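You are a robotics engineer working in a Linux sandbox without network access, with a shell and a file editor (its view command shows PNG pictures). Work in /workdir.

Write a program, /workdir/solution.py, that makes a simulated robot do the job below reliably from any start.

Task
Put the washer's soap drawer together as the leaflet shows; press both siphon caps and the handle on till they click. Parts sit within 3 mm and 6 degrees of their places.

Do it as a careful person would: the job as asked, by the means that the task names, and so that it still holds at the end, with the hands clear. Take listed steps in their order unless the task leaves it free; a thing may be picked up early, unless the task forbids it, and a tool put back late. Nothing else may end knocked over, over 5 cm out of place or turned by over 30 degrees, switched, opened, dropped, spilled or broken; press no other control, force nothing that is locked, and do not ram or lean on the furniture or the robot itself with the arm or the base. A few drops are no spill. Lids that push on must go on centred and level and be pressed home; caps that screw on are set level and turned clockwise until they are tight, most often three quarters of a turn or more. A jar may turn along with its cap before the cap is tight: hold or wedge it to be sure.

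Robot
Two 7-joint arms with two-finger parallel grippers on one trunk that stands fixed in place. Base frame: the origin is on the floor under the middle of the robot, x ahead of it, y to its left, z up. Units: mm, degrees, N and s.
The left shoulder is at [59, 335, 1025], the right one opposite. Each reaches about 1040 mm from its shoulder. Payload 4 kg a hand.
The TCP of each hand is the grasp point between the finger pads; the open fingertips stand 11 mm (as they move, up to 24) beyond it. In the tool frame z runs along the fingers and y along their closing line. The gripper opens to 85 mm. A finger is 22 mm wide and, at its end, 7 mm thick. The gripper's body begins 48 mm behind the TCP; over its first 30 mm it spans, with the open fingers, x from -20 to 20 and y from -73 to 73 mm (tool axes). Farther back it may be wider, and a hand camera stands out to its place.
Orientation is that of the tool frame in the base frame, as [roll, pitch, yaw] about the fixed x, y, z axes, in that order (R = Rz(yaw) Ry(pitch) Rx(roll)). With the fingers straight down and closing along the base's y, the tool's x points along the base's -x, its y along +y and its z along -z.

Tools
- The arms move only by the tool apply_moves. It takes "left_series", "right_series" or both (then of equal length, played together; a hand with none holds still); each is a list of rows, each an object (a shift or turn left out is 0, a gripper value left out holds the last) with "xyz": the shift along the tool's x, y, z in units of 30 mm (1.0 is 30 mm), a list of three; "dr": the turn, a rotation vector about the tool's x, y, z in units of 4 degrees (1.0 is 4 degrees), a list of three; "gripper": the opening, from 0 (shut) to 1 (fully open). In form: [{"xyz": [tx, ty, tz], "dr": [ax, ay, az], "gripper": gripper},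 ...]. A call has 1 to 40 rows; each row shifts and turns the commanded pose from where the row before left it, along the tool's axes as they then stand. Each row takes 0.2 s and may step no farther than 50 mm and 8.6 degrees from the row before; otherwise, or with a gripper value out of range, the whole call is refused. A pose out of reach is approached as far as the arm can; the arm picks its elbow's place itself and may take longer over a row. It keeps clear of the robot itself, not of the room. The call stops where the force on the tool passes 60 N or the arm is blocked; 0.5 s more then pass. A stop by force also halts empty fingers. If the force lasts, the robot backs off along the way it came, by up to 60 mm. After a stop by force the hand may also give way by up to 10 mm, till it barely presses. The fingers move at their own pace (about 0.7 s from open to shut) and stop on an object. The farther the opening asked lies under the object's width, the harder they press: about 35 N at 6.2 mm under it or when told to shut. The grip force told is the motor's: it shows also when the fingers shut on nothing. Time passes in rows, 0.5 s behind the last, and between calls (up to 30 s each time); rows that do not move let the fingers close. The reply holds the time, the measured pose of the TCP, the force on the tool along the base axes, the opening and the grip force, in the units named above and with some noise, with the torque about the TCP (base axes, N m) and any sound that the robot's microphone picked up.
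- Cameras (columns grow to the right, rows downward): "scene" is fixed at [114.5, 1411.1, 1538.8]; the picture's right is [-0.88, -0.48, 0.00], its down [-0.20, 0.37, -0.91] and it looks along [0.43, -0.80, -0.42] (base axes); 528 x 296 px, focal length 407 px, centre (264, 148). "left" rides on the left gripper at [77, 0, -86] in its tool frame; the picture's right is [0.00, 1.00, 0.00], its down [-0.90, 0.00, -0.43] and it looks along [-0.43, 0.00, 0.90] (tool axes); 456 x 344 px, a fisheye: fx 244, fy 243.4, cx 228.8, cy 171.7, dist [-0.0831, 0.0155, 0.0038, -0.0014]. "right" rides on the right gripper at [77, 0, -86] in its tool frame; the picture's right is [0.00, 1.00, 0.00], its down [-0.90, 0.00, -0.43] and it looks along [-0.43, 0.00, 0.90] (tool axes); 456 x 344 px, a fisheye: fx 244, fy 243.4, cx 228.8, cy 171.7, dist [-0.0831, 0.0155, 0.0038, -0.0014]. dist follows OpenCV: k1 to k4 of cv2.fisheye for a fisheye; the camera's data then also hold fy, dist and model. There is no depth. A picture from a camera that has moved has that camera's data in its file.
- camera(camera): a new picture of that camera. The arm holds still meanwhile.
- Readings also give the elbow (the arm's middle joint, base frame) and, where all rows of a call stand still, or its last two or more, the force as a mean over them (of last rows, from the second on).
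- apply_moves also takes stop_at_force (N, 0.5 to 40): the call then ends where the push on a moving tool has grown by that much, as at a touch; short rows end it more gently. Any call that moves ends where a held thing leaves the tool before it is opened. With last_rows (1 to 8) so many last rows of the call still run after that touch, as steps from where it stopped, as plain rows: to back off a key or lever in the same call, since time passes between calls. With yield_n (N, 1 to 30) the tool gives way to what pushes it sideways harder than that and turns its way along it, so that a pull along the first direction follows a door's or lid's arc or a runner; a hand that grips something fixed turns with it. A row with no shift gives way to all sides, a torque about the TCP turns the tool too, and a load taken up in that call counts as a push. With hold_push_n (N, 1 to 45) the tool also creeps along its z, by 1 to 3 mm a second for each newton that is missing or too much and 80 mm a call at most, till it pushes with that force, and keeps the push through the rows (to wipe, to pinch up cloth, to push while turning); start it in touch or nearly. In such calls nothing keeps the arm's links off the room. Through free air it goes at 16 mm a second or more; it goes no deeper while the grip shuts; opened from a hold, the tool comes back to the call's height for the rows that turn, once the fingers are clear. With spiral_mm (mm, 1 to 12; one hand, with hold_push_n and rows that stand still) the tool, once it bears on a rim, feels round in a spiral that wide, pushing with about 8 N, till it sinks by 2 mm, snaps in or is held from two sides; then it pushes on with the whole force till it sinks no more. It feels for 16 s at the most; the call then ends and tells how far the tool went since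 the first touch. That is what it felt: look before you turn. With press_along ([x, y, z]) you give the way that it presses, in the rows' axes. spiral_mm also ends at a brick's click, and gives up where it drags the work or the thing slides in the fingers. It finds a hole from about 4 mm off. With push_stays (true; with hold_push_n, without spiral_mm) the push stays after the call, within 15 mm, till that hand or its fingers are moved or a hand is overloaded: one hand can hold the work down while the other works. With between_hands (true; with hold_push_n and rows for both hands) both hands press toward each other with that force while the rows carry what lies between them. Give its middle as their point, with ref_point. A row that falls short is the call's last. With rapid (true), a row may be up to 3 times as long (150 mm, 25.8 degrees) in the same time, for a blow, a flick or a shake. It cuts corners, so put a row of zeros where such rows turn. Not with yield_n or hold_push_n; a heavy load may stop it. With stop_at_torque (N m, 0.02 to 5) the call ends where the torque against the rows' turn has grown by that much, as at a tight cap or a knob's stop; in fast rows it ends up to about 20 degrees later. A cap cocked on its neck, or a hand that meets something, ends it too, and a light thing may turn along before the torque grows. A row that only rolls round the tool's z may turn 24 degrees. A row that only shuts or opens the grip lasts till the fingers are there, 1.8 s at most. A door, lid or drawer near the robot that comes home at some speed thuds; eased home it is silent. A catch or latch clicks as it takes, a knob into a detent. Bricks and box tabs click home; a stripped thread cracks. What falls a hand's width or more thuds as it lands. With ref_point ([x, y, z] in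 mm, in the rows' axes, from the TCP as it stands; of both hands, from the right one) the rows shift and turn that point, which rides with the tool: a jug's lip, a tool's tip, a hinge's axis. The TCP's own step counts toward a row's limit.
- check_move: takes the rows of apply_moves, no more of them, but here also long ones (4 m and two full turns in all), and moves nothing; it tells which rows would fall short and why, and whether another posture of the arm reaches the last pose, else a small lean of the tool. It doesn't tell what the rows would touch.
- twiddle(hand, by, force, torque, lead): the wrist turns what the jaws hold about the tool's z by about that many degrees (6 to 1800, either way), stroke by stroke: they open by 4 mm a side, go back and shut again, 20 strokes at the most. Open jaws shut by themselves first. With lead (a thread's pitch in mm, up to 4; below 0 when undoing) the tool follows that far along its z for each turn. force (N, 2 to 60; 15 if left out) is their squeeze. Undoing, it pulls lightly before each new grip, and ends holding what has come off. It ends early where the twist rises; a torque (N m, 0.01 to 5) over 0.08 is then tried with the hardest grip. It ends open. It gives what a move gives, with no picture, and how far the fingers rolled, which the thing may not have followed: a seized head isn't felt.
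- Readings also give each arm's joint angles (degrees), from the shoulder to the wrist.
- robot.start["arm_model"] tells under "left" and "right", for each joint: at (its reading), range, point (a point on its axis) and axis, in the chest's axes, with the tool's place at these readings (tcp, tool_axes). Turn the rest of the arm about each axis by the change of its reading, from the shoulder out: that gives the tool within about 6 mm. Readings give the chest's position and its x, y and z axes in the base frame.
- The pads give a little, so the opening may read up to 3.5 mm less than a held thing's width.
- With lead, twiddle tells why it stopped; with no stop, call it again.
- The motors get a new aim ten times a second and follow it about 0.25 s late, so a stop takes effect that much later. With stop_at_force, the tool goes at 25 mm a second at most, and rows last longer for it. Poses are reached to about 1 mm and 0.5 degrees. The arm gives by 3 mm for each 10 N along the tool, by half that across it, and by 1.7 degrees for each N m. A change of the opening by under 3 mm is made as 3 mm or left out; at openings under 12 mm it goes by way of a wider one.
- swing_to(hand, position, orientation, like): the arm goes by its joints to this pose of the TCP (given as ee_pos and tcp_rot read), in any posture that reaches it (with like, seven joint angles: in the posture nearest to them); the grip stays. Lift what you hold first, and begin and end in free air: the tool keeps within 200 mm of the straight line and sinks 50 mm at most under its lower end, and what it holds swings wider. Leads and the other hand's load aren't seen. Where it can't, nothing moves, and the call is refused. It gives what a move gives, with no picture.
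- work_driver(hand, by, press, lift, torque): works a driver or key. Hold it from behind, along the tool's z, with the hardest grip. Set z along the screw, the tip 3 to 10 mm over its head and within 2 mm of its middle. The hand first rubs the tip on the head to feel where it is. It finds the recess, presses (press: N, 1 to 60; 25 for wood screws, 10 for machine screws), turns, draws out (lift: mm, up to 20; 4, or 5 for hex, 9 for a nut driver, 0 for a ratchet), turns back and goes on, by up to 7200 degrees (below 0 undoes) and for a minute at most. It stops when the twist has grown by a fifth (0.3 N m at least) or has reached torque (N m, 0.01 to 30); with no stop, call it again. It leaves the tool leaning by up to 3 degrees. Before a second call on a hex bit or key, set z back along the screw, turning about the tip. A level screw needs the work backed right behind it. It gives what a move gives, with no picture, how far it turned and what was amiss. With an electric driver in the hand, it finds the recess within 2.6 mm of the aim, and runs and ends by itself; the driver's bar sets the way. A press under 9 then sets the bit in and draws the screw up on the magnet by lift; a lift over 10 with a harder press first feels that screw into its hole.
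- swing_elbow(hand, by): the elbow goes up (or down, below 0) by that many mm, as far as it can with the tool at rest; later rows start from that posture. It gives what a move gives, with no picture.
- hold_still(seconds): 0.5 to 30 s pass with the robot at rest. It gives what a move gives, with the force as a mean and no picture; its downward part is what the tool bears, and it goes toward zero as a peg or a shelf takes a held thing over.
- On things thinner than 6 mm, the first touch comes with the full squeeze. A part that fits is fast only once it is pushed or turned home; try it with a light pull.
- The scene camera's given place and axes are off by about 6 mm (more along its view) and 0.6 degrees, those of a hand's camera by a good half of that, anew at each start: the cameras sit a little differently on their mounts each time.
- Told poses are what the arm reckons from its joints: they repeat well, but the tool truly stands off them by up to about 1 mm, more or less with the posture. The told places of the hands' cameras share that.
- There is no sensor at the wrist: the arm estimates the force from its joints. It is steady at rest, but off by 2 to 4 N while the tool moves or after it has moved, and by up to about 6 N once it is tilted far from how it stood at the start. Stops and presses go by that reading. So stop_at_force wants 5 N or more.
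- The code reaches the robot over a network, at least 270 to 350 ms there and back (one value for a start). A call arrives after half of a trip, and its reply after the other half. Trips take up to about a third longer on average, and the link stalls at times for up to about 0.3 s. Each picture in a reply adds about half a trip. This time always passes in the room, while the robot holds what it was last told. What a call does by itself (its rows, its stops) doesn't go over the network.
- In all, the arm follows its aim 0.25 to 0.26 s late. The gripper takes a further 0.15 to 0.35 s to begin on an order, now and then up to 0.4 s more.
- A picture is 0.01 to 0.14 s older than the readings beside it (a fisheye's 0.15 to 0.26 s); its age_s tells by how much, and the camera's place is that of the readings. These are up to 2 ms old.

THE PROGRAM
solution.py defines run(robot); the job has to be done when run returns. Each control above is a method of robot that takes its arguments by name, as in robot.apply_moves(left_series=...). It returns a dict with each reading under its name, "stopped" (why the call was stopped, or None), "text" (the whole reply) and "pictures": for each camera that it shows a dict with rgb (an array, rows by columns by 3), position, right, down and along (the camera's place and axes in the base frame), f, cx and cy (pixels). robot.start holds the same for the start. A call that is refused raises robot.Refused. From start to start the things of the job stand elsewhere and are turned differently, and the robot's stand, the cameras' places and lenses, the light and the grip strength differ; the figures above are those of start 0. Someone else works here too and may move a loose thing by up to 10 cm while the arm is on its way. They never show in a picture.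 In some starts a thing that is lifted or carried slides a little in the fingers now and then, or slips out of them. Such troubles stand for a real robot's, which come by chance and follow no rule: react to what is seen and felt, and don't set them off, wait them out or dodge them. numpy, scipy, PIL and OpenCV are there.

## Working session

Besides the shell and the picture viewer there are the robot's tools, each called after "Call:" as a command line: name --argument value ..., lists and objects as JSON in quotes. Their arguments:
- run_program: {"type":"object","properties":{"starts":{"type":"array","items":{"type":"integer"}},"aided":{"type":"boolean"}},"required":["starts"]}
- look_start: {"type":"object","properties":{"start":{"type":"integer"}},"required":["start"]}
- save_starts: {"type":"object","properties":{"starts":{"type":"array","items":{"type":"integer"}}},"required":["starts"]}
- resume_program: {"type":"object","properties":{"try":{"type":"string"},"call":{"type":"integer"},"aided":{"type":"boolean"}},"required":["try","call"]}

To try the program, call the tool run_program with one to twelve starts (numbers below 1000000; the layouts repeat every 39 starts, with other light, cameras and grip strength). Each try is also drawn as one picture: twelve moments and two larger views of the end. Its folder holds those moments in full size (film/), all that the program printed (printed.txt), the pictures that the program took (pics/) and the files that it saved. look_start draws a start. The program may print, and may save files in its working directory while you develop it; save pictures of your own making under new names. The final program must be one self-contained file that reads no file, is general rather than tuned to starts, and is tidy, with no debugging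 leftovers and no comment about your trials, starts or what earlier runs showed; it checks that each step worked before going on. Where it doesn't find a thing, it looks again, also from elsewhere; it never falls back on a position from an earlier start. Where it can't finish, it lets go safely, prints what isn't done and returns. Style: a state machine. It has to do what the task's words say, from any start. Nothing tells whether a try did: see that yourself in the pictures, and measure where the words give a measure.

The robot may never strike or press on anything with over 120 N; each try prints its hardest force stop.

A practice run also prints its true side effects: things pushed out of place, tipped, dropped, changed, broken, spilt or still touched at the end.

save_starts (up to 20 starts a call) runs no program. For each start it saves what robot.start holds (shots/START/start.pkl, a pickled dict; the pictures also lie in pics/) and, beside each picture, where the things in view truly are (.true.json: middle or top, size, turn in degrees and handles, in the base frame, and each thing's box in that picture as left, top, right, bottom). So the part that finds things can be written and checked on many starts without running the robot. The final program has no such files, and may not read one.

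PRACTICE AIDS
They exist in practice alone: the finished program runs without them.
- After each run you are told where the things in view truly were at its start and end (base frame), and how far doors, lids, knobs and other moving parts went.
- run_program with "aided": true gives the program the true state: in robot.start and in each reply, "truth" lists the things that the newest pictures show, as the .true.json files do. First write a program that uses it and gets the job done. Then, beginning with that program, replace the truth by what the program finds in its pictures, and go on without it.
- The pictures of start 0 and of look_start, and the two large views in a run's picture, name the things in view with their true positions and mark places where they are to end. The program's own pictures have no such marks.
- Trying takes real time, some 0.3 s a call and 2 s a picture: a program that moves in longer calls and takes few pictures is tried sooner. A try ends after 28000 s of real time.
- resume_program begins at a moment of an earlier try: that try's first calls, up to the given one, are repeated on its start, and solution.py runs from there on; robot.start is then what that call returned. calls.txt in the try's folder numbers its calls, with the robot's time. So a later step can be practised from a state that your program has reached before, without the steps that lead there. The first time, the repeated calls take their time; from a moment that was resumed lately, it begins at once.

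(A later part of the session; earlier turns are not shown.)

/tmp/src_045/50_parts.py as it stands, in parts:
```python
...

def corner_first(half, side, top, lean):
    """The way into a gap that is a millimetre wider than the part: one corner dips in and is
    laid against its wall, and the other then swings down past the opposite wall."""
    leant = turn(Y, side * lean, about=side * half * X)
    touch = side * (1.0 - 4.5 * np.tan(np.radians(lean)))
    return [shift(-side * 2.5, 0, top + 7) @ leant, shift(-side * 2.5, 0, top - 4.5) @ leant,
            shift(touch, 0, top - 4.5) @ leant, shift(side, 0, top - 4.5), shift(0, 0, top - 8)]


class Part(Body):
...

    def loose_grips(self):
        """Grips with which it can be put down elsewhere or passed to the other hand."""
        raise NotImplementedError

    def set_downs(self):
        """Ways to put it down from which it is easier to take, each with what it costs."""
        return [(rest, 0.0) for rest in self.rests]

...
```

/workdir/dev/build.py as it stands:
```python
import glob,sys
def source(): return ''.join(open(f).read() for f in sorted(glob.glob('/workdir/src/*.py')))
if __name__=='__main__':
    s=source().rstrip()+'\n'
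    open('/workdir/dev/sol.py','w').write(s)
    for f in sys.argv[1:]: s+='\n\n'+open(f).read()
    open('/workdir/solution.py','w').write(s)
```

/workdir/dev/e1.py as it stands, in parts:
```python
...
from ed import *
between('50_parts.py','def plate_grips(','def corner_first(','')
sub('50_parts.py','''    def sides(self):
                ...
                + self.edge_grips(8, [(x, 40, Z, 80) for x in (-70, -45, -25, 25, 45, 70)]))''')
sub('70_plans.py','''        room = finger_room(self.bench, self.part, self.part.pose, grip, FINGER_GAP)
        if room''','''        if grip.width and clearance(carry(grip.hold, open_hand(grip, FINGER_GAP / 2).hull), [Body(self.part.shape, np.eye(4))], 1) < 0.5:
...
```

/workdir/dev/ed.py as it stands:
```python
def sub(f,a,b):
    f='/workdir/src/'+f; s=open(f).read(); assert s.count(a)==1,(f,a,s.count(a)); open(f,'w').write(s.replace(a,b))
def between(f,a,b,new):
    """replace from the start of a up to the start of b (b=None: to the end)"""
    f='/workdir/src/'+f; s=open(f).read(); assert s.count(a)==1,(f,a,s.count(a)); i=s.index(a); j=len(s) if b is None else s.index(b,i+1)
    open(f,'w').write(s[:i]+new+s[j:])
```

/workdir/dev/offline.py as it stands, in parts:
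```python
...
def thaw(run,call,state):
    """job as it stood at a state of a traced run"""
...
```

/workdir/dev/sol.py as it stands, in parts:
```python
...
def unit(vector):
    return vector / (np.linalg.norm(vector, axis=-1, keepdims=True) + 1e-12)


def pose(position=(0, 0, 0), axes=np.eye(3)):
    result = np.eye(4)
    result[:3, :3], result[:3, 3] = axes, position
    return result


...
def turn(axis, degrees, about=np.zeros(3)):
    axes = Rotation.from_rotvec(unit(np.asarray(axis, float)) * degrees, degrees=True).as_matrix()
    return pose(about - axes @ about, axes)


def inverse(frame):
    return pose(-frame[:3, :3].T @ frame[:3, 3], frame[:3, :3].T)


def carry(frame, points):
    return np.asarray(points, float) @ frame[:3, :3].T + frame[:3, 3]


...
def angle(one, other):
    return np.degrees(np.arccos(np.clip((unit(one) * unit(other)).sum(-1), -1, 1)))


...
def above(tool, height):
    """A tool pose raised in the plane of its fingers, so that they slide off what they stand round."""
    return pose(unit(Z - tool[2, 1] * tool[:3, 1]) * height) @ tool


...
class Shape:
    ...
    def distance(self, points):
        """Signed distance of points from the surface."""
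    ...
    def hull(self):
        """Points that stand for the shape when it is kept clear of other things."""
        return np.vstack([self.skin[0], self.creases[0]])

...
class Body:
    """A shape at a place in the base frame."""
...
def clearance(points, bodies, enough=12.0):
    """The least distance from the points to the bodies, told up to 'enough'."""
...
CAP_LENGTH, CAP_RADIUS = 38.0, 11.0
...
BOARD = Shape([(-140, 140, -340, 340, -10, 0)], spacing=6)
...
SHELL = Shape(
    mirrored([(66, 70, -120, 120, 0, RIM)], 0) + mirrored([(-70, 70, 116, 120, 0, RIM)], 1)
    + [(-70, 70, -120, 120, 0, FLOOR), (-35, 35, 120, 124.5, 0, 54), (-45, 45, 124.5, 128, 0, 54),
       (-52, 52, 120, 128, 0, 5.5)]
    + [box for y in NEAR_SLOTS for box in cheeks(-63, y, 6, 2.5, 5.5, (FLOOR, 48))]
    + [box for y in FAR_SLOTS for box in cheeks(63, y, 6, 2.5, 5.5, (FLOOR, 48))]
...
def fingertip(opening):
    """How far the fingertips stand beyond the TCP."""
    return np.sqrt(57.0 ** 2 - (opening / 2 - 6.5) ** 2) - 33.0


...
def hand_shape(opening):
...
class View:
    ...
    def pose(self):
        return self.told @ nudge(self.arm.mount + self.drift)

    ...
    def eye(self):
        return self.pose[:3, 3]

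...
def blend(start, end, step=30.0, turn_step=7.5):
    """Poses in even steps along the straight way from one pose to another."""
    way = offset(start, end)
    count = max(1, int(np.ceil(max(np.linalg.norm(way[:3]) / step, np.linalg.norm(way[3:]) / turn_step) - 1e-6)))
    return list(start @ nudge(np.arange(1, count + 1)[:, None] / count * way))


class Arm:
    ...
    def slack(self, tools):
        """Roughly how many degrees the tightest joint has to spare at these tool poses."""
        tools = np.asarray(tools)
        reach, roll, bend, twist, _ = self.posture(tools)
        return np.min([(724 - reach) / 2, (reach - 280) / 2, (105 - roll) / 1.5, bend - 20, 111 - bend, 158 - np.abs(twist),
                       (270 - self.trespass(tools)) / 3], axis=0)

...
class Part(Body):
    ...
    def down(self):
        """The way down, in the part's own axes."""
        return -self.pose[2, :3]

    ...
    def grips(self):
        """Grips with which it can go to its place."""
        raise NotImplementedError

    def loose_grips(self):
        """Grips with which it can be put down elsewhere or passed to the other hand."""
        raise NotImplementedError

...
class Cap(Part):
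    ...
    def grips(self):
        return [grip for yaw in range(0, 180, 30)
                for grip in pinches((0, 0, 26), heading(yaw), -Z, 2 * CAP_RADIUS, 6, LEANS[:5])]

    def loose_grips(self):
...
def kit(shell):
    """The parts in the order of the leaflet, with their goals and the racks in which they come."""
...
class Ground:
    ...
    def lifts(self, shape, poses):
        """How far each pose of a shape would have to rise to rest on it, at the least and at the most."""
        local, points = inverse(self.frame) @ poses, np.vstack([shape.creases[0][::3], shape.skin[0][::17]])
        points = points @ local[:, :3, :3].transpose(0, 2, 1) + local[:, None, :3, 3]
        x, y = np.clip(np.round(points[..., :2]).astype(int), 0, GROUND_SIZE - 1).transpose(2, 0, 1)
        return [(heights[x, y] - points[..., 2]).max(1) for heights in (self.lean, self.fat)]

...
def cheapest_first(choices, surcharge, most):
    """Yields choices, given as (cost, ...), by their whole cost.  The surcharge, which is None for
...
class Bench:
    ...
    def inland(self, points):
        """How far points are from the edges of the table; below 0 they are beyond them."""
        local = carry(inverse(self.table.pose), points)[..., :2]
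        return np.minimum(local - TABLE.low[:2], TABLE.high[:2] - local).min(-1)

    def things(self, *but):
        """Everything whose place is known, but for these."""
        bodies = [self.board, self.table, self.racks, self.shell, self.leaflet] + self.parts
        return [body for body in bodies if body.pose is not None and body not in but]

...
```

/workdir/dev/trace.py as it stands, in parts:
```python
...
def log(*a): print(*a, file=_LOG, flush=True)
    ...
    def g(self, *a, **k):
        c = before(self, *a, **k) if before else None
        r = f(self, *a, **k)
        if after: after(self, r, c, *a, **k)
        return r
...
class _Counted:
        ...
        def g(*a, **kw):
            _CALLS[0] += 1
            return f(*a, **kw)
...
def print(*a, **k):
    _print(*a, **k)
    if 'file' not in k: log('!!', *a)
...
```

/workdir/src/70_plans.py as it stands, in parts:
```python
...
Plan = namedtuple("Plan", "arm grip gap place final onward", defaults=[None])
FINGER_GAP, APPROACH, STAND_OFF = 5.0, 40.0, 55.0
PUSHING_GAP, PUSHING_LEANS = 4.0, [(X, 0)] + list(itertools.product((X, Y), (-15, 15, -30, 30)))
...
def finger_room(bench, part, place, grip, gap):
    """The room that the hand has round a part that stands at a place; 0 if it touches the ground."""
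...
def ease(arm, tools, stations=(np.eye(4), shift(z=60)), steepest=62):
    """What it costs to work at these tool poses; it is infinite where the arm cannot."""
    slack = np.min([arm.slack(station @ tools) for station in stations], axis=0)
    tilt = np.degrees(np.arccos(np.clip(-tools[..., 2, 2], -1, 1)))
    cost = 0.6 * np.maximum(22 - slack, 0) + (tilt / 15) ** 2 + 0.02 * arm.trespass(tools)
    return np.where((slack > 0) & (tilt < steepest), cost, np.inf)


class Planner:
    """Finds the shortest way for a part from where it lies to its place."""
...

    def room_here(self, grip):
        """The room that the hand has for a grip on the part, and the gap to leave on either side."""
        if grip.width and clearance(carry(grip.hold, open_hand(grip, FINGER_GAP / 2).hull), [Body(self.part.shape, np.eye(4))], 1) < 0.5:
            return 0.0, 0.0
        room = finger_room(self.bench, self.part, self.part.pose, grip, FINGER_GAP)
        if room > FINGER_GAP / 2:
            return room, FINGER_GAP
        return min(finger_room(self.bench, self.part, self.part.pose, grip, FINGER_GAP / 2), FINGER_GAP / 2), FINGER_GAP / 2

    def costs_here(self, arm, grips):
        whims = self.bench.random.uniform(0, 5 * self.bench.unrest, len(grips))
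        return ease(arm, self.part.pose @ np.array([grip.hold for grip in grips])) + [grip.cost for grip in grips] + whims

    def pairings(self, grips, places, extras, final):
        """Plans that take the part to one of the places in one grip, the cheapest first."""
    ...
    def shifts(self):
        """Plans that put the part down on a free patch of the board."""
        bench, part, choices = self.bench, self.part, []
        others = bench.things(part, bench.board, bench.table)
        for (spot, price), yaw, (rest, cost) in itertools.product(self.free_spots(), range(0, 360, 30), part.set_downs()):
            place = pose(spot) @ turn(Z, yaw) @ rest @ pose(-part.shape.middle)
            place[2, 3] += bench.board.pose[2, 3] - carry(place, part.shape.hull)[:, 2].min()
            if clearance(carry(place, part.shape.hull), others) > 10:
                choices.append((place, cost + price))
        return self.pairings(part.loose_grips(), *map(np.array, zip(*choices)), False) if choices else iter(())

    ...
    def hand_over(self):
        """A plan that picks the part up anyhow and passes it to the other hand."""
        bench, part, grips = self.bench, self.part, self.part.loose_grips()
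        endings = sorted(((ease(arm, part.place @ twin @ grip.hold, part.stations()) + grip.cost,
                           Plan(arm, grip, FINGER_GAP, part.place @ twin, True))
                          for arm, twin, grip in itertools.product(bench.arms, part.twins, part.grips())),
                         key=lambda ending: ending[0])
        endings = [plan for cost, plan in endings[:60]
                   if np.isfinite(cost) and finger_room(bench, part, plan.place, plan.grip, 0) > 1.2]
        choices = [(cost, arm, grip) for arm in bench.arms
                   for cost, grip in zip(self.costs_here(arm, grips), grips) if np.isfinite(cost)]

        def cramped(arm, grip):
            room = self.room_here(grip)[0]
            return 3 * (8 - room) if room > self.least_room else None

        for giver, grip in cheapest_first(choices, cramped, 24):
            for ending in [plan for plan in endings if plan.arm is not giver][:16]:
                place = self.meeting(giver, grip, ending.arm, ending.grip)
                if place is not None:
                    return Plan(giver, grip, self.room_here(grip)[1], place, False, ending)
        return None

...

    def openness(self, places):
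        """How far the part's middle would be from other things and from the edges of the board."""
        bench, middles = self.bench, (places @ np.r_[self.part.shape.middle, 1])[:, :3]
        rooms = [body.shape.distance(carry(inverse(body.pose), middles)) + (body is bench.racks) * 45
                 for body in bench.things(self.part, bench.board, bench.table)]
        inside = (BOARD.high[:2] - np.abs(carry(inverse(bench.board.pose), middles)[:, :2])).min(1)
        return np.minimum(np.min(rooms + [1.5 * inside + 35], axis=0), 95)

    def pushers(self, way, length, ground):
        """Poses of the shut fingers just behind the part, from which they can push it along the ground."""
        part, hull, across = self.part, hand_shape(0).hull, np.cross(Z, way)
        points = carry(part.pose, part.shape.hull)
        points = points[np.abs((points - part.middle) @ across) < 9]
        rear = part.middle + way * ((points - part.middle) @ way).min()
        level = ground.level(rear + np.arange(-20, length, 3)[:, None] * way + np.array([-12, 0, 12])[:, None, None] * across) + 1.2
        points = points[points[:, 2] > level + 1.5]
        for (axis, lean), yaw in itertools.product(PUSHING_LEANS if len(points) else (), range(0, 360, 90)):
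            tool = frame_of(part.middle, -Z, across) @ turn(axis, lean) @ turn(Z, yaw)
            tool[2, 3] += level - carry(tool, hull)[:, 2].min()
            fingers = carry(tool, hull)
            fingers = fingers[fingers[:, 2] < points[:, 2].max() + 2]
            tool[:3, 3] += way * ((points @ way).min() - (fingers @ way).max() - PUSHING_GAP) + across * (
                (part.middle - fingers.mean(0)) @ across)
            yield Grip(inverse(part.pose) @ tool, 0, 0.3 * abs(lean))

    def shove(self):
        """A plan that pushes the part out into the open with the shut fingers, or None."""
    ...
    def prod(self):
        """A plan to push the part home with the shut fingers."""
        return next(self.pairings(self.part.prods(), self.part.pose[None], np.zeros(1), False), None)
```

```bash
cd /workdir/dev; ./lg 046_start130 "== find \[" 175 | grep -v "bore\|== reach\|== find\|== search\|take_stock" | head -75
```

```text
  spot siphon cap True [-43.6, -86.6, 10.9] [0, 1, 0.01] [0.74] [-0.4, -1.7, -0.6] [12, 13]
  plan right shift w 0 tilts [0, 0] slack [23, 18] room [8, 8] to [-54, -182, 11]
== shove [siphon cap] t=133 cpu=55 views=14 call=46
   call r 23 s12 F [1, 1, 0] open 0.0 34.0  
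  spot siphon cap False [-43.9, -166.6, 11.4]  [0] [-32.8, 16.4, -0.1] [14, 15]
== look_round [siphon cap] t=193 cpu=57 views=16 call=63
  spot siphon cap True [-11.5, -182.6, 11.6] [0, 1, 0.01] [0, 0.81, 0.81, 0.7, 0.83, 0.7, 0.7] [-0.4, 0.3, 0.2] [14, 15, 16, 17]
  plan right shift w 0 tilts [0, 0] slack [23, 15] room [6.6, 6.8] to [-102, -193, 12]
== shove [siphon cap] t=253 cpu=90 views=21 call=79
   call r 22 s12 F [1, -0, 1] open 0.0 34.6  
  spot siphon cap False [-85.6, -182.9, 11.7]  [0] [-48.6, -32.8, 0.2] [21, 22]
== look_round [siphon cap] t=311 cpu=93 views=23 call=97
  spot siphon cap True [-37.3, -150.3, 10.9] [-0, 1, -0.02] [0, 0.79, 0.76, 0.75, 0.77, 0.88, 0.89] [-0.1, -0.4, -0.6] [21, 22, 23, 24]
  spot siphon cap True [-38.1, -150.8, 10.8] [0, 1, 0.01] [0.88] [-1, -0.8, -0.6] [26, 27]
  plan left shift w 22.0 tilts [0, 0] slack [36, 40] room [8, 8] to [-42, -159, 11]
  reach [0.88] [0.1, 0.3, 0.7, 1, 0.2, 0] [-0.3, -0.4, -0.6]
   call l 7 s11 F [0, 2, 0] open 21.4 42.6  
  spot siphon cap True [-59.4, -150, 11.1] [-0, 1, -0.01] [0.88] [-0.3, -0, -0.4] [29, 30]
  plan right shift w 22.0 tilts [29, 60] slack [14, 1] room [8, 8] to [-58, -250, -0]
  reach [0.9] [0.2, -0.1, 0.1, -0.2, -0.3, 0] [-0.3, 0.1, -0.4]
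   call r 7 s11 F [0, -1, -1] open 22.1 42.3  
  spot siphon cap True [-58.1, -248.9, 18.9] [0.01, 0.01, -1] [0.93] [-0.1, 0.1, -0.5] [32, 33]
  plan right final w 22.0 tilts [10, 10] slack [27, 38] room [8, 6.8] to [21, 30, 6]
  reach [0.85] [0.4, 0.1, 0.1, 0, -0.2, 0] [-0.2, -0.2, -0.4]
   call r 7 s11 F [0, -2, -1] open 21.1 42.4  
== aim [siphon cap] t=564 cpu=153 views=35 call=178
   call r 27  F [-0, -1, 1] open 0.0 33.3  stopped in row 18 (right hand): the held thing left the tool; the commanded pose is now the measured one
!! aim: the siphon cap left the fingers
  spot siphon cap False [1.7, -42.7, 23.7]  [0] [-14, 49.2, 8.2] [35, 36]
== look_round [siphon cap] t=583 cpu=156 views=37 call=188
  spot siphon cap True [15.3, -91.7, 14.9] [-0.76, -0.65, -0] [0.67, 0.68, 0.7, 0.68, 0.71, 0.69, 0.68, 0.67] [-0.5, 0.1, -0.5] [35, 36, 37, 38]
  spot siphon cap True [16.2, -91.4, 14.9] [-0.76, -0.65, -0] [0.73] [0.4, 0.5, -0.5] [40, 41]
  plan right shift w 22.0 tilts [19, 19] slack [29, 6] room [1.1, 8] to [-49, -266, 11]
  reach [0.78] [0.3, 0.1, 0.3, 0.1, 0.1, -0] [0, 0.3, -0.5]
   call r 7 s13 F [-0, -0, -1] open 22.1 43.2  
  spot short divider True [-15.2, -290.2, 33.8] [-0, 0, -1] [0.9] [-0.3, -0.2, -0.6] [43, 44]
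  spot sieve True [-15, -210.2, 34] [-0, -0, -1] [0.76] [0, -0.2, -0.5] [43, 44]
  spot siphon cap True [-57.9, -251.1, 11] [-0, 1, 0.02] [0.93] [0.1, -0.2, -0.4] [43, 44]
  plan right shift w 22.0 tilts [46, 45] slack [27, 39] room [2.9, 8] to [-50, 150, 0]
  reach [0.85] [0.3, -0, -0.2, -0.1, -0.5, -0] [0.3, -0.3, -0.5]
   call r 7 s13 F [-0, 2, -1] open 21.4 43.0  
  spot softener cover True [-76.2, 210, 12.8] [0.01, -0, -1] [0.89] [-0.6, 0.1, -0.7] [46, 47]
  spot siphon cap True [-49.4, 149.2, 18.9] [-0, 0, -1] [0.82] [0.2, 0.2, -0.6] [46, 47]
  plan left final w 22.0 tilts [0, 0] slack [18, 34] room [8, 6.8] to [21, 30, 6]
  reach [0.78] [0.3, 0.2, 0.1, 0.1, 0.2, -0] [0.4, 0.4, -0.5]
   call l 7 s13 F [-0, 1, -0] open 21.4 43.3  
== aim [siphon cap] t=848 cpu=312 views=49 call=269
  gauge siphon cap 0.86 moved [0.8, -0.5, 1.3, -1.1, -0.4, 0] to place [1.4, 0.8, 38.5, -0.7, -0.4, -0.3] shell [-0, -0, -0, -0, -0, -0] [0.4, -0.3, -0.2] [49, 50]
== fit [siphon cap] t=860 cpu=317 views=51 call=275
   call l 3  F [-2, 2, 1] open 21.4 43.5 [0.5, 1, 30.9, 0.3, -0, 0.2] 
   call l 3  F [-0, 1, 1] open 21.4 42.6 [-0.5, -0.9, 30.7, -0.1, 0.1, -0.2] 
   call l 12 s12 F [2, 1, 2] open 21.4 42.5 [-0.3, -0.3, 16, -0.1, 0.1, -0.2] 
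   call l 8 s14 F [0, 2, 6] open 21.4 42.8 [0.3, -0.3, 2.3, -0.2, -0, -0.2] 
== press [siphon cap] t=873 cpu=317 views=51 call=279
   call l 3  F [-0, 3, 9] open 21.4 43.0 [0.4, -0.3, 2.2, -0.2, -0.1, -0.2] 
   call l 3  F [-2, 4, 14] open 21.4 42.8 [0.5, -0.3, 2, -0.2, -0.2, -0.2] 
   call l 3  F [-3, 5, 18] open 21.4 43.1 [0.8, -0.4, 1.1, -0.4, -0.3, -0.1] heard: snap
== check [siphon cap] t=886 cpu=317 views=51 call=287
  gauge siphon cap 0.7 moved [-0, 0, 0.6, -0.3, 0.3, -0] to place [-0, 0.1, 0.6, -0.3, 0.3, 0] shell [0, -0, 0, -0, -0, -0] [0.5, -0.6, -0.1] [51, 52]
  spot siphon cap True [-130, -332.5, 10.8] [-0, 1, 0.03] [0.74] [-0.2, -0.4, -0.7] [53, 54]
  plan right shift w 22.0 tilts [54, 38] slack [25, 20] room [8, 8] to [-58, -150, 0]
  reach [0.8] [0.2, -0.3, 0.5, -0.6, -0.4, 0] [-0.5, -0.7, -0.5]
!! take: the fingers did not get hold of the siphon cap
  spot siphon cap True [-129.6, -331.4, 11.1] [0, 1, -0.02] [0.91] [0.3, -0.3, -0.4] [56, 57]
  plan right shift w 22.0 tilts [55, 38] slack [26, 22] room [8, 7.4] to [-58, -150, 0]
  reach [0.88] [0.2, 0, -0.1, -0.1, -0.7, 0] [0.4, -0.2, -0.4]
!! take: the fingers did not get hold of the siphon cap
  spot siphon cap True [-129.9, -331.1, 11] [-0, 1, -0.03] [0.93] [-1, 0, -0.5] [59, 60]
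  plan right shift w 0 tilts [15, 15] slack [19, 21] room [8, 8] to [-103, -303, 10]
== shove [siphon cap] t=1016 cpu=342 views=61 call=337
   call r 8 s12 F [1, -2, 2] open 0.0 31.1  
  spot siphon cap True [-116.1, -317.9, 10.9] [0, 1, -0.02] [0.94] [-0.3, -0.8, -0.6] [61, 62]
  plan right shift w 22.0 tilts [54, 38] slack [24, 20] room [8, 8] to [-58, -150, 0]
  reach [0.94] [0, -0.1, -0.2, -0.2, 0, 0] [-0.1, -0.6, -0.6]
!! take: the fingers did not get hold of the siphon cap
```

```bash
cd /workdir/dev; ./lg 046_start127 "== find \[" 175 | grep -v "bore\|== reach\|== find" | grep -B8 -A8 "did not get hold"; grep -h "did not get hold" ../runs/0[34]*/log.txt | sort | uniq -c
```

```text
   call r 3  F [0, -1, 20] open 21.7 34.0 [-0.2, 0.4, -1.5, 0.4, -0.3, 0] 
   call r 3  F [-1, -2, 24] open 21.7 33.9 [0.1, 0.5, -1.6, 0.5, -0.2, 0] 
   call r 3  F [-2, -4, 28] open 21.7 34.3 [0, 0.5, -2.6, 0.8, -0.5, -0] heard: snap
== check [siphon cap] t=381 cpu=128 views=23 call=130
  gauge siphon cap 0.87 moved [0, 0.1, 1, -0.2, 0, 0] to place [-0.2, -0.2, 0.7, -0.2, 0, 0] shell [0.2, 0.3, 0.3, -0, 0, -0] [0, 0.6, 0.4] [23, 24]
  spot siphon cap True [-121.7, -364.2, 1.3] [0.12, 0.99, -0.01] [0.89] [0.1, 0.3, 0.5] [25, 26]
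  plan right shift w 22.0 tilts [37, 60] slack [35, 20] room [8, 8] to [-58, -250, -0]
  reach [0.85] [-0, 0, 0.3, -0, -0.1, 0] [0.3, 0, 0.5]
!! take: the fingers did not get hold of the siphon cap
  spot siphon cap True [-121.5, -362.5, 1] [0, 1, -0.01] [0.88] [0.4, 0, 0.2] [28, 29]
  plan right shift w 22.0 tilts [12, 12] slack [16, 25] room [8, 8] to [-58, -131, 11]
  reach [0.86] [0.1, -0.1, -0.1, -0.1, -0, 0] [0.3, 0.1, 0.2]
   call r 7 s13 F [0, 0, -1] open 22.0 34.1  
  spot sieve True [-15.2, -210, 34.3] [-0, -0, -1] [0.73] [-0.3, 0.4, 0.5] [31, 32]
  spot siphon cap True [-58.4, -148.7, 11] [-0, 1, 0.01] [0.91] [-0.4, 0.8, 0.2] [31, 32]
  plan right shift w 22.0 tilts [32, 60] slack [3, 2] room [5.6, 8] to [-25, 225, 0]
  reach [0.93] [-0.1, 0, -0.3, 0, 0, -0] [-0.4, 1, 0.2]
      1 !! take: the fingers did not get hold of the gel flap
     13 !! take: the fingers did not get hold of the short divider
      5 !! take: the fingers did not get hold of the siphon cap
```

```bash
cd /workdir/dev; for r in 046_start130 046_start127; do grep -B6 "did not get hold" ../runs/$r/log.txt | grep "call\|== reach" | sed 's/head pan, tilt: \[[^]]*\]\( | \)\?//' | cut -c1-150; done; ./lg 046_start130 "== find \[" 175 | grep -v "bore\|== reach\|== find\|== search\|take_stock" | sed -n 76,90p; cat > t_g.py <<'EOF'
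from offline import *
for run in sys.argv[1:]:
    L=open(glob.glob(f'/workdir/runs/*{run}')[0]+'/log.txt').read()
    for m in re.finditer(r'== take \[siphon cap\].*call=(\d+)\n((?:   .*\n)*)(!!.*)?',L):
        job=thaw(run,int(m[1]),'take'); p,g=job.part,job.plan.grip; t=p.pose@g.hold
        if abs(p.down[2])>.8: continue
        tip=carry(g.hold,(0,0,fingertip(22))); op=re.findall(r'open ([\d.]+) ([\d.]+)',m[2])
        print(run,m[1],'tilt %.0f'%angle(t[:3,2],-Z),'y_z %.2f'%t[2,1],'fwd',g.hold[:3,2].round(2),'tcp',g.hold[:3,3].round(1),'tip',tip.round(1),op[1:2],'FAIL' if m[3] and 'hold' in m[3] else '')
EOF
export OMP_NUM_THREADS=1 OPENBLAS_NUM_THREADS=1; python3 t_g.py $(ls ../runs | grep "^046_")
```

```text
== reach [siphon cap] t=907 cpu=329 views=55 call=297
== take [siphon cap] t=934 cpu=330 views=56 call=303
   call r 7 {'stop_at_force': 10} F [-1.0, 0.0, 3.0] open 31.7 0.1  
   call r 3  F [-2.0, -2.0, 6.0] open 0.0 35.3  
== reach [siphon cap] t=967 cpu=336 views=58 call=319
== take [siphon cap] t=984 cpu=337 views=59 call=323
   call r 7 {'stop_at_force': 10} F [-2.0, 1.0, 2.0] open 32.0 0.0  
   call r 3  F [-2.0, 1.0, 2.0] open 0.0 34.5  
== reach [siphon cap] t=1052 cpu=348 views=63 call=354
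== take [siphon cap] t=1069 cpu=349 views=64 call=359
   call r 7 {'stop_at_force': 10} F [1.0, 0.0, 1.0] open 32.0 0.0  
   call r 3  F [0.0, -2.0, 4.0] open 0.0 32.7  
== reach [siphon cap] t=1100 cpu=357 views=66 call=373
== take [siphon cap] t=1119 cpu=358 views=67 call=378
   call r 7 {'stop_at_force': 10} F [0.0, 1.0, 2.0] open 32.3 0.1  
   call r 3  F [-1.0, -1.0, 5.0] open 0.0 33.0  
== reach [siphon cap] t=412 cpu=143 views=27 call=142
== take [siphon cap] t=432 cpu=143 views=28 call=146
   call r 7 {'stop_at_force': 10} F [2.0, -1.0, 0.0] open 32.3 0.1  
   call r 3  F [3.0, -2.0, 7.0] open 0.0 23.9  
  spot siphon cap True [-116.2, -314.5, 10.8] [0, 1, -0.02] [0.77] [-1.3, -0.4, -0.7] [64, 65]
  plan right shift w 22.0 tilts [52, 38] slack [5, 23] room [8, 8] to [-58, -150, 0]
  reach [0.86] [-0, -0.4, -1.5, -0.7, 0.1, -0] [-0.3, 0.6, -0.5]
!! take: the fingers did not get hold of the siphon cap
  spot siphon cap True [-111.3, -311.3, 10.9] [0, 1, -0.03] [0.93] [-0.5, -0.2, -0.5] [67, 68]
  plan right shift w 0 tilts [15, 15] slack [27, 27] room [8, 4.6] to [-98, -238, 10]
== shove [siphon cap] t=1150 cpu=364 views=69 call=392
   call r 18 s12 F [0, -0, -1] open 0.0 33.9  heard: thud, thud
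   call r 3  F [1, 0, -1] open 0.0 34.6  heard: thud, thud, thud
  spot siphon cap False [-110.5, -251.1, 10.8]  [0] [-131.5, -281, -14.6] [69, 70]
== look_round [siphon cap] t=1193 cpu=367 views=71 call=411
  spot siphon cap False None  [0]  [69, 70, 71, 72]
  spot front panel True [49.8, 300.5, 40.8] [0, 0, -1] [0.95] [0.6, 0.3, 0.4] [74, 75, 76, 77]
  spot long divider True [-100.2, -20.1, 35.1] [-0, -0, -1] [0.83] [0.1, -0.1, -0.4] [74, 75, 76, 77]
  spot softener cover True [-50.4, 228.2, 13.1] [0.01, -0.03, -1] [0, 0.89, 0.89, 0.89, 0.89, 0.68, 0.68] [0.3, 1.1, -0.4] [74, 75, 76, 77]
046_start119 69 tilt 33 y_z -0.21 fwd [-0.18  0.85 -0.5 ] tcp [  4.3 -20.2  32.9] tip [ 0.  0. 21.] [('22.0', '37.9')] 
046_start119 176 tilt 10 y_z -0.01 fwd [0.17 0.98 0.  ] tcp [ -2.9 -16.2  19. ] tip [ 1.3  7.3 19. ] [('38.0', '37.2')] 
046_start119 201 tilt 32 y_z -0.21 fwd [-0.18  0.85 -0.5 ] tcp [  4.3 -20.2  32.9] tip [ 0.  0. 21.] [('22.0', '37.9')] 
046_start121 52 tilt 0 y_z -0.01 fwd [0. 1. 0.] tcp [  0.  -14.6  19. ] tip [ 0.   9.2 19. ] [('37.6', '20.7')] 
046_start121 78 tilt 46 y_z 0.21 fwd [-0.15  0.69 -0.71] tcp [  4.  -18.7  46.1] tip [ 0.5 -2.2 29.3] [('22.0', '21.0')] 
046_start121 140 tilt 31 y_z -0.00 fwd [ 0.    0.87 -0.5 ] tcp [  0.  -17.6  24.2] tip [ 0.   3.  12.3] [('20.8', '21.2')] 
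046_start125 50 tilt 0 y_z 0.00 fwd [0. 1. 0.] tcp [  0.  -15.3   8. ] tip [0.  8.5 8. ] [('21.6', '40.7')] 
046_start125 75 tilt 44 y_z -0.00 fwd [ 0.    0.71 -0.71] tcp [  0.  -16.1  53.1] tip [ 0.   0.7 36.3] [('20.7', '40.6')] 
046_start125 147 tilt 40 y_z -0.21 fwd [ 0.16  0.77 -0.62] tcp [ -4.2 -19.6  36.7] tip [-0.3 -1.2 22. ] [('22.1', '40.6')] 
046_start127 52 tilt 0 y_z -0.00 fwd [0. 1. 0.] tcp [  0.  -15.3  27. ] tip [ 0.   8.5 27. ] [('22.0', '34.0')] 
046_start127 78 tilt 32 y_z -0.21 fwd [ 0.18  0.85 -0.5 ] tcp [ -4.3 -20.2  25.9] tip [ 0.  0. 14.] [('22.0', '34.0')] 
046_start127 146 tilt 37 y_z -0.41 fwd [ 0.35  0.79 -0.5 ] tcp [ -9.6 -21.6  50.6] tip [-1.2 -2.7 38.7] [('0.0', '23.9')] FAIL
046_start127 164 tilt 12 y_z -0.21 fwd [0.21 0.98 0.  ] tcp [ -3.8 -17.9  37. ] tip [ 1.1  5.4 37. ] [('22.0', '33.7')] 
046_start127 188 tilt 32 y_z -0.21 fwd [-0.18  0.85 -0.5 ] tcp [  4.3 -20.2  38.9] tip [ 0.  0. 27.] [('22.0', '33.5')] 
046_start129 52 tilt 19 y_z 0.21 fwd [0.2  0.94 0.26] tcp [ -4.2 -19.9  15.5] tip [ 0.6  2.6 21.7] [('21.8', '32.5')] 
046_start129 77 tilt 38 y_z -0.00 fwd [ 0.    0.79 -0.62] tcp [  0.  -17.   34.3] tip [ 0.   1.7 19.7] [('22.1', '32.5')] 
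046_start129 140 tilt 40 y_z 0.21 fwd [ 0.16  0.77 -0.62] tcp [ -4.2 -19.6  47.7] tip [-0.3 -1.2 33. ] [('21.8', '32.5')] 
046_start130 122 tilt 1 y_z 0.00 fwd [0. 1. 0.] tcp [  0.  -15.3  27. ] tip [ 0.   8.5 27. ] [('21.4', '42.6')] 
046_start130 147 tilt 29 y_z 0.00 fwd [ 0.    0.87 -0.5 ] tcp [  0.  -17.6  24.2] tip [ 0.   3.  12.3] [('22.1', '42.6')] 
046_start130 214 tilt 19 y_z -0.21 fwd [0.2  0.94 0.26] tcp [ -4.2 -19.9  15.5] tip [ 0.6  2.6 21.7] [('22.1', '43.0')] 
046_start130 238 tilt 46 y_z -0.00 fwd [ 0.    0.71 -0.71] tcp [  0.  -16.1  53.1] tip [ 0.   0.7 36.3] [('21.4', '42.9')] 
046_start130 303 tilt 54 y_z 0.41 fwd [ 0.25  0.56 -0.79] tcp [ -8.5 -19.   53.7] tip [-2.5 -5.6 34.9] [('0.0', '35.3')] FAIL
046_start130 323 tilt 55 y_z 0.41 fwd [ 0.25  0.56 -0.79] tcp [ -8.5 -19.   58.7] tip [-2.5 -5.6 39.9] [('0.0', '34.5')] FAIL
046_start130 359 tilt 55 y_z 0.41 fwd [ 0.25  0.56 -0.79] tcp [ -8.5 -19.   53.7] tip [-2.5 -5.6 34.9] [('0.0', '32.7')] FAIL
046_start130 378 tilt 53 y_z 0.21 fwd [ 0.13  0.6  -0.79] tcp [ -3.7 -17.4  54.8] tip [-0.7 -3.1 36.1] [('0.0', '33.0')] FAIL
046_start131 52 tilt 39 y_z 0.00 fwd [ 0.    0.79 -0.62] tcp [  0.  -17.   34.3] tip [ 0.   1.7 19.7] [('21.7', '33.3')] 
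046_start131 115 tilt 15 y_z -0.00 fwd [0.   0.97 0.26] tcp [  0.  -17.4  16.3] tip [ 0.   5.7 22.5] [('22.0', '33.2')] 
046_start131 140 tilt 53 y_z 0.00 fwd [ 0.    0.62 -0.79] tcp [  0.  -14.8  51. ] tip [ 0.  -0.2 32.2] [('21.7', '32.9')] 
046_start132 49 tilt 30 y_z -0.00 fwd [ 0.    0.87 -0.5 ] tcp [  0.  -17.6  31.2] tip [ 0.   3.  19.3] [('22.0', '41.5')] 
046_start132 128 tilt 39 y_z -0.21 fwd [ 0.16  0.77 -0.62] tcp [ -4.2 -19.6  42.7] tip [-0.3 -1.2 28. ] [('21.7', '41.5')] 
046_start133 51 tilt 0 y_z 0.00 fwd [0. 1. 0.] tcp [  0.  -15.3  21. ] tip [ 0.   8.5 21. ] [('21.7', '44.4')] 
046_start133 74 tilt 30 y_z 0.00 fwd [ 0.    0.87 -0.5 ] tcp [  0.  -17.6  24.2] tip [ 0.   3.  12.3] [('21.7', '44.5')] 
046_start133 112 tilt 1 y_z 0.00 fwd [0. 1. 0.] tcp [  0.  -15.3  21. ] tip [ 0.   8.5 21. ] [('21.7', '44.3')] 
046_start133 135 tilt 30 y_z 0.00 fwd [ 0.    0.87 -0.5 ] tcp [  0.  -17.6  24.2] tip [ 0.   3.  12.3] [('21.7', '44.5')] 
046_start133 197 tilt 0 y_z 0.00 fwd [0. 1. 0.] tcp [  0.  -15.3  27. ] tip [ 0.   8.5 27. ] [('21.7', '44.9')] 
046_start133 220 tilt 30 y_z 0.00 fwd [ 0.    0.87 -0.5 ] tcp [  0.  -17.6  24.2] tip [ 0.   3.  12.3] [('22.0', '45.2')] 
046_start134 95 tilt 1 y_z -0.00 fwd [0. 1. 0.] tcp [  0.  -15.3  27. ] tip [ 0.   8.5 27. ] [('21.6', '28.9')] 
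046_start134 123 tilt 31 y_z -0.21 fwd [ 0.18  0.85 -0.5 ] tcp [ -4.3 -20.2  25.9] tip [ 0.  0. 14.] [('21.1', '28.3')] 
046_start134 211 tilt 28 y_z 0.00 fwd [ 0.    0.71 -0.71] tcp [  0.  -16.1  30.1] tip [ 0.   0.7 13.3] [('21.6', '29.1')] 
046_start136 52 tilt 20 y_z 0.21 fwd [-0.2   0.94  0.26] tcp [  4.2 -19.9  15.5] tip [-0.6  2.6 21.7] [('21.9', '21.8')] 
046_start136 81 tilt 53 y_z -0.00 fwd [ 0.    0.62 -0.79] tcp [  0.  -14.8  51. ] tip [ 0.  -0.2 32.2] [('21.9', '21.8')] 
046_start136 168 tilt 32 y_z 0.21 fwd [-0.18  0.85 -0.5 ] tcp [  4.3 -20.2  38.9] tip [ 0.  0. 27.] [('21.6', '21.9')] 
046_start138 49 tilt 38 y_z 0.00 fwd [ 0.    0.79 -0.62] tcp [  0.  -17.   45.3] tip [ 0.   1.7 30.7] [('22.0', '21.8')] 
046_start138 119 tilt 32 y_z -0.21 fwd [-0.18  0.85 -0.5 ] tcp [  4.3 -20.2  32.9] tip [ 0.  0. 21.] [('22.0', '21.6')] 
046_start138 149 tilt 16 y_z -0.00 fwd [0.   0.97 0.26] tcp [  0.  -17.4  32.3] tip [ 0.   5.7 38.5] [('22.0', '22.0')] 
046_start138 174 tilt 31 y_z -0.00 fwd [ 0.    0.87 -0.5 ] tcp [  0.  -17.6  24.2] tip [ 0.   3.  12.3] [('22.0', '21.5')] 
```

```bash
cd /workdir/dev; cat > t_bite.py <<'EOF'
from offline import *
def bite(p,g):
    if isinstance(p,Cap) and g.width<30:
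        x,_,z=carry(inverse(g.hold),np.outer(np.arange(CAP_LENGTH-1),Z)).T
        return np.minimum(11-abs(x),fingertip(g.width)-z).max()
    x,y,z=carry(inverse(g.hold),p.shape.hull).T; d=np.minimum(11-abs(x),fingertip(g.width)-z)
    return min(d[s*y>g.width/2-0.7].max(initial=-9) for s in(-1,1))
sh=Body(SHELL,np.eye(4))
for p in [kit(sh)[i] for i in (0,2,3,5,7,8,9)]:
    for nm,P in (('stand',np.eye(4)),('lie',turn(X,-90)),('lean',turn(X,-50)),('edge',turn(Y,80))):
        p.pose=P
        for kind,G in (('final',p.grips()),('loose',p.loose_grips())):
            if kind=='final' and nm!='stand': continue
            G=list(G); B=np.array([bite(p,g) for g in G]); W=np.array([g.width for g in G])
            print(p.name,nm,kind,len(G),' '.join(f"w{w:.0f}:{np.histogram(B[W==w],[-99,0,1,2,3,5,99])[0].tolist()}" for w in np.unique(W)))
EOF
export OMP_NUM_THREADS=1 OPENBLAS_NUM_THREADS=1; python3 t_bite.py | sed 's/, /,/g'
```

```text
siphon cap stand final 60 w22:[0,0,0,0,0,60]
siphon cap stand loose 132 w22:[0,0,0,0,24,108]
siphon cap lie loose 784 w22:[114,24,204,46,222,160] w38:[0,0,0,0,0,14]
siphon cap lean loose 784 w22:[114,24,204,46,222,160] w38:[0,0,0,0,0,14]
siphon cap edge loose 784 w22:[114,24,204,46,222,160] w38:[0,0,0,0,0,14]
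long divider stand final 24 w4:[0,0,0,0,0,24]
long divider stand loose 196 w4:[0,0,0,0,0,196]
long divider lie loose 476 w4:[0,0,0,0,0,196] w52:[0,0,0,16,56,168] w70:[0,0,0,4,8,28]
long divider lean loose 476 w4:[0,0,0,0,0,196] w52:[0,0,0,16,56,168] w70:[0,0,0,4,8,28]
long divider edge loose 476 w4:[0,0,0,0,0,196] w52:[0,0,0,0,0,240] w70:[0,0,0,0,0,40]
short divider stand final 24 w4:[0,0,0,0,0,24]
short divider stand loose 584 w4:[0,8,0,0,8,208] w25:[0,0,8,6,14,132] w63:[0,0,0,0,18,182]
short divider lie loose 864 w4:[0,8,0,0,8,208] w25:[0,0,4,10,40,106] w48:[0,0,8,12,36,104] w63:[0,0,0,14,54,132] w68:[0,0,0,12,32,76]
short divider lean loose 864 w4:[0,8,0,0,8,208] w25:[0,0,6,12,26,116] w48:[0,0,8,12,36,104] w63:[0,0,0,14,20,166] w68:[0,0,0,12,32,76]
short divider edge loose 504 w4:[0,8,0,0,8,208] w48:[0,4,10,4,6,136] w68:[0,0,0,8,10,102]
sieve stand final 24 w4:[0,0,0,0,0,24]
sieve stand loose 584 w4:[0,8,0,0,8,208] w25:[0,0,8,6,14,132] w63:[0,0,0,0,18,182]
sieve lie loose 864 w4:[0,8,0,0,8,208] w25:[0,0,4,10,40,106] w48:[0,0,8,12,36,104] w63:[0,0,0,14,54,132] w68:[0,0,0,12,32,76]
sieve lean loose 864 w4:[0,8,0,0,8,208] w25:[0,0,6,12,26,116] w48:[0,0,8,12,36,104] w63:[0,0,0,14,20,166] w68:[0,0,0,12,32,76]
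sieve edge loose 504 w4:[0,8,0,0,8,208] w48:[0,4,10,4,6,136] w68:[0,0,0,8,10,102]
softener cover stand final 20 w12:[0,0,0,0,0,10] w27:[0,0,0,0,0,10]
softener cover stand loose 188 w12:[0,0,0,0,0,10] w27:[0,0,0,0,0,10] w70:[0,0,8,64,28,68]
softener cover lie loose 188 w12:[0,0,0,0,0,10] w27:[0,0,0,0,0,10] w70:[0,0,8,64,28,68]
softener cover lean loose 188 w12:[0,0,0,0,0,10] w27:[0,0,0,0,0,10] w70:[0,0,8,64,28,68]
softener cover edge loose 188 w12:[0,0,0,0,0,10] w27:[0,0,0,0,0,10] w70:[0,0,8,64,28,68]
front panel stand final 30 w8:[0,0,0,0,0,30]
front panel stand loose 112 w8:[0,0,0,0,0,112]
front panel lie loose 352 w8:[0,0,0,0,0,112] w80:[0,0,0,0,0,240]
front panel lean loose 352 w8:[0,0,0,0,0,112] w80:[0,0,0,0,0,240]
front panel edge loose 352 w8:[0,0,0,0,0,112] w80:[0,0,0,0,0,240]
handle stand final 4 w14:[0,0,0,0,0,4]
handle stand loose 150 w16:[4,4,4,0,50,88]
handle lie loose 174 w14:[4,0,8,6,48,108]
handle lean loose 174 w14:[4,0,8,6,48,108]
handle edge loose 174 w14:[174,0,0,0,0,0]
```

```bash
cd /workdir/dev && cat > /tmp/e3.py <<'EOF'
import sys; sys.path.insert(0,'/workdir/dev')
from ed import *
sub('50_parts.py','''def corner_first(half''','''def deepest(grip, points):
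    """How far inside the outline of the pads the deepest of some points of a part lies."""
    x, _, z = carry(inverse(grip.hold), points).T
    return np.minimum(11 - np.abs(x), fingertip(grip.width) - z).max(initial=0)


def corner_first(half''')
sub('50_parts.py','''    def set_downs(self):
        """Ways to put it down from''','''    def bite(self, grip):
        """How deep it lies between the pads, on the side where that is least."""
        across = carry(inverse(grip.hold), self.shape.hull)[:, 1]
        return min(deepest(grip, self.shape.hull[side * across > grip.width / 2 - 0.7]) for side in (-1, 1))

    def set_downs(self):
        """Ways to put it down from''')
sub('50_parts.py','''    def set_downs(self):
        return [(np.eye(4), 0.0), (turn(X, -90), 60.0)]''','''    def bite(self, grip):
        return deepest(grip, np.outer(np.arange(CAP_LENGTH - 1), Z))

    def set_downs(self):
        return [(np.eye(4), 0.0), (turn(X, -90), 60.0)]''')
sub('70_plans.py','''    def room_here(self, grip):''','''    def loose_grips(self):
        """The loose grips that get enough of a bite on the part; the less that is, the more they cost."""
        bites = [(grip, self.part.bite(grip)) for grip in self.part.loose_grips()]
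        return [grip._replace(cost=grip.cost + 3 * max(4 - bite, 0)) for grip, bite in bites if bite > 1.6]

    def room_here(self, grip):''')
sub('70_plans.py','self.pairings(part.loose_grips(), *map','self.pairings(self.loose_grips(), *map')
sub('70_plans.py','self.bench, self.part, self.part.loose_grips()','self.bench, self.part, self.loose_grips()')
between('70_plans.py','    def openness(self, places):','    def pushers(self','''    def openness(self, places):
        """How far the part's middle would be from other things and from the edges of the board.
        A round part may roll off sideways instead, and must stay well inside the table's edges either way."""
        bench, part, middles = self.bench, self.part, (places @ np.r_[self.part.shape.middle, 1])[:, :3]
        rooms = [body.shape.distance(carry(inverse(body.pose), middles)) + (body is bench.racks) * 45
                 for body in bench.things(part, bench.board, bench.table)]
        rooms.append(1.5 * (BOARD.high[:2] - np.abs(carry(inverse(bench.board.pose), middles)[:, :2])).min(1) + 35)
        if part.shape.round:
            across = unit(np.cross(Z, part.pose[:3, 2]))
            rolled = part.middle + np.outer((middles - part.middle) @ across, 1.3 * across)
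            rooms += [bench.inland(middles) - 45, bench.inland(rolled) - 20]
        return np.minimum(np.min(rooms, axis=0), 95)

''')
EOF
python3 /tmp/e3.py; cat > t_sh2.py <<'EOF'
from offline import *
for run in ['046_start130','045_start86','045_start91','042_start41','042_start45','042_start47','042_start49','042_start51','043_start48']:
    L=open(glob.glob(f'/workdir/runs/*{run}')[0]+'/log.txt').read()
    for m in re.finditer(r'== shove \[(.*)\].*call=(\d+)\n',L):
        job=thaw(run,int(m[2]),'shove'); b,p=job.bench,job.part; rel=lambda P: carry(inverse(b.board.pose)@P,p.shape.middle)[:2].round()
        pl=Planner(b,p).shove()
        print(run,m[2],m[1],rel(p.pose),'axis',p.pose[:2,2].round(2),'old',rel(job.plan.place),'new',pl and rel(pl.place),flush=True)
EOF
export OMP_NUM_THREADS=1 OPENBLAS_NUM_THREADS=1; python3 t_sh2.py
```

```text
046_start130 46 siphon cap [-44. -87.] axis [0.55 0.83] old [ -44. -167.] new [ -44. -167.]
046_start130 79 siphon cap [ -11. -183.] axis [0.83 0.56] old [ -86. -183.] new [ -65. -168.]
046_start130 337 siphon cap [-130. -331.] axis [-0.7  -0.72] old [-116. -317.] new [ -82. -303.]
046_start130 392 siphon cap [-111. -311.] axis [-0.71 -0.7 ] old [-111. -251.] new [ -77. -291.]
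045_start86 343 gel flap [  85. -289.] axis [0.   0.01] old [  35. -289.] new [  35. -289.]
045_start91 104 siphon cap [-43. -85.] axis [0.55 0.83] old [ -42. -170.] new [ -42. -170.]
042_start41 225 siphon cap [ -56. -169.] axis [-0.56 -0.83] old [ -67. -213.] new [ -56. -189.]
042_start45 457 sieve [  89. -103.] axis [0.01 0.02] old [ 89. -78.] new [ 89. -78.]
042_start47 646 sieve [  89. -104.] axis [ 0. -0.] old [  89. -124.] new [  89. -124.]
042_start49 632 sieve [  89. -104.] axis [0.01 0.02] old [ 89. -79.] new [ 89. -79.]
042_start51 504 sieve [  88. -104.] axis [-0.   -0.01] old [ 88. -79.] new [ 88. -79.]
043_start48 139 siphon cap [  43. -256.] axis [ 0.86 -0.5 ] old [  23. -256.] new [  23. -256.]
043_start48 158 siphon cap [  20. -258.] axis [ 0.88 -0.48] old [ -95. -258.] new [  39. -253.]
```

```bash
cd /workdir/dev && cat > /tmp/e4.py <<'EOF'
import sys; sys.path.insert(0,'/workdir/dev')
from ed import *
between('70_plans.py','    def shove(self):','    def prod(self):','''    def push_to(self, place, ground):
        """A plan that pushes the part straight to a place, or None."""
        bench, part, way = self.bench, self.part, (place - self.part.pose)[:3, 3]
        grips = list(self.pushers(unit(way), np.linalg.norm(way), ground))
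        choices = [(cost, arm, grip) for arm in (bench.arms if grips else ())
                   for cost, grip in zip(self.costs_here(arm, grips), grips) if np.isfinite(cost)]

        def cramped(arm, grip):
            start = part.pose @ grip.hold
            way_in = np.vstack([carry(above(start, height), hand_shape(0).hull) for height in (0, 12, 25, APPROACH)])
            room = min(finger_room(bench, part, part.pose, grip, 0), clearance(way_in, [part]))
            for step in blend(part.pose, place, 15):
                room = min(room, finger_room(bench, part, step, grip, 0)) if room > self.least_room else room
            return 5 * (PUSHING_GAP - room) if room > self.least_room and arm.slack([place @ grip.hold])[0] > 0 else None

        return next((Plan(arm, grip, 0, place, False) for arm, grip in cheapest_first(choices, cramped, 30)), None)

    def shove(self):
        """A plan that pushes the part with the shut fingers to where it is easier to take, or None."""
        bench, part, grips, ends = self.bench, self.part, self.loose_grips(), []
        ground, lengths = bench.ground(part), np.arange(5, 120, 5)
        for way in map(heading, range(0, 360, 15)):
            places = np.array([pose(way * length) @ part.pose for length in lengths])
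            free = np.flatnonzero(np.cumprod(ground.lifts(part.shape, places)[0] < 1.5) * (lengths >= 20))
            costs = 0.15 * lengths - self.openness(places)
            ends += [(costs[k], places[k]) for k in np.union1d(free[::3], free[-1:])]

        def awkward(place):
            tools = place @ np.array([grip.hold for grip in grips])
            costs = np.min([ease(arm, tools) for arm in bench.arms], axis=0) + [grip.cost for grip in grips]
            handiest = (grips[g] for g in np.argsort(costs)[:40] if np.isfinite(costs[g]))
            return 0 if any(finger_room(bench, part, place, grip, FINGER_GAP / 2) > 2 for grip in handiest) else 50

        return next(filter(None, (self.push_to(place, ground) for place, in cheapest_first(ends, awkward, 200))), None)

''')
EOF
python3 /tmp/e4.py; sed -i 's/pl=Planner(b,p).shove()/t0=time.time(); pl=Planner(b,p).shove()/; s/pl and rel(pl.place),flush/pl and rel(pl.place),round(time.time()-t0),flush/' t_sh2.py; export OMP_NUM_THREADS=1 OPENBLAS_NUM_THREADS=1; python3 t_sh2.py
```

```text
046_start130 46 siphon cap [-44. -87.] axis [0.55 0.83] old [ -44. -167.] new [ -56. -135.] 3
046_start130 79 siphon cap [ -11. -183.] axis [0.83 0.56] old [ -86. -183.] new [ -60. -170.] 0
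046_start130 337 siphon cap [-130. -331.] axis [-0.7  -0.72] old [-116. -317.] new [ -87. -306.] 0
046_start130 392 siphon cap [-111. -311.] axis [-0.71 -0.7 ] old [-111. -251.] new [ -78. -302.] 0
045_start86 343 gel flap [  85. -289.] axis [0.   0.01] old [  35. -289.] new [  35. -289.] 1
045_start91 104 siphon cap [-43. -85.] axis [0.55 0.83] old [ -42. -170.] new [ -55. -133.] 3
042_start41 225 siphon cap [ -56. -169.] axis [-0.56 -0.83] old [ -67. -213.] new [ -50. -188.] 1
042_start45 457 sieve [  89. -103.] axis [0.01 0.02] old [ 89. -78.] new [ 89. -83.] 1
042_start47 646 sieve [  89. -104.] axis [ 0. -0.] old [  89. -124.] new [  89. -124.] 2
042_start49 632 sieve [  89. -104.] axis [0.01 0.02] old [ 89. -79.] new [ 89. -84.] 1
042_start51 504 sieve [  88. -104.] axis [-0.   -0.01] old [ 88. -79.] new [ 88. -84.] 1
043_start48 139 siphon cap [  43. -256.] axis [ 0.86 -0.5 ] old [  23. -256.] new [ 138. -255.] 6
043_start48 158 siphon cap [  20. -258.] axis [ 0.88 -0.48] old [ -95. -258.] new [  40. -258.] 2
```

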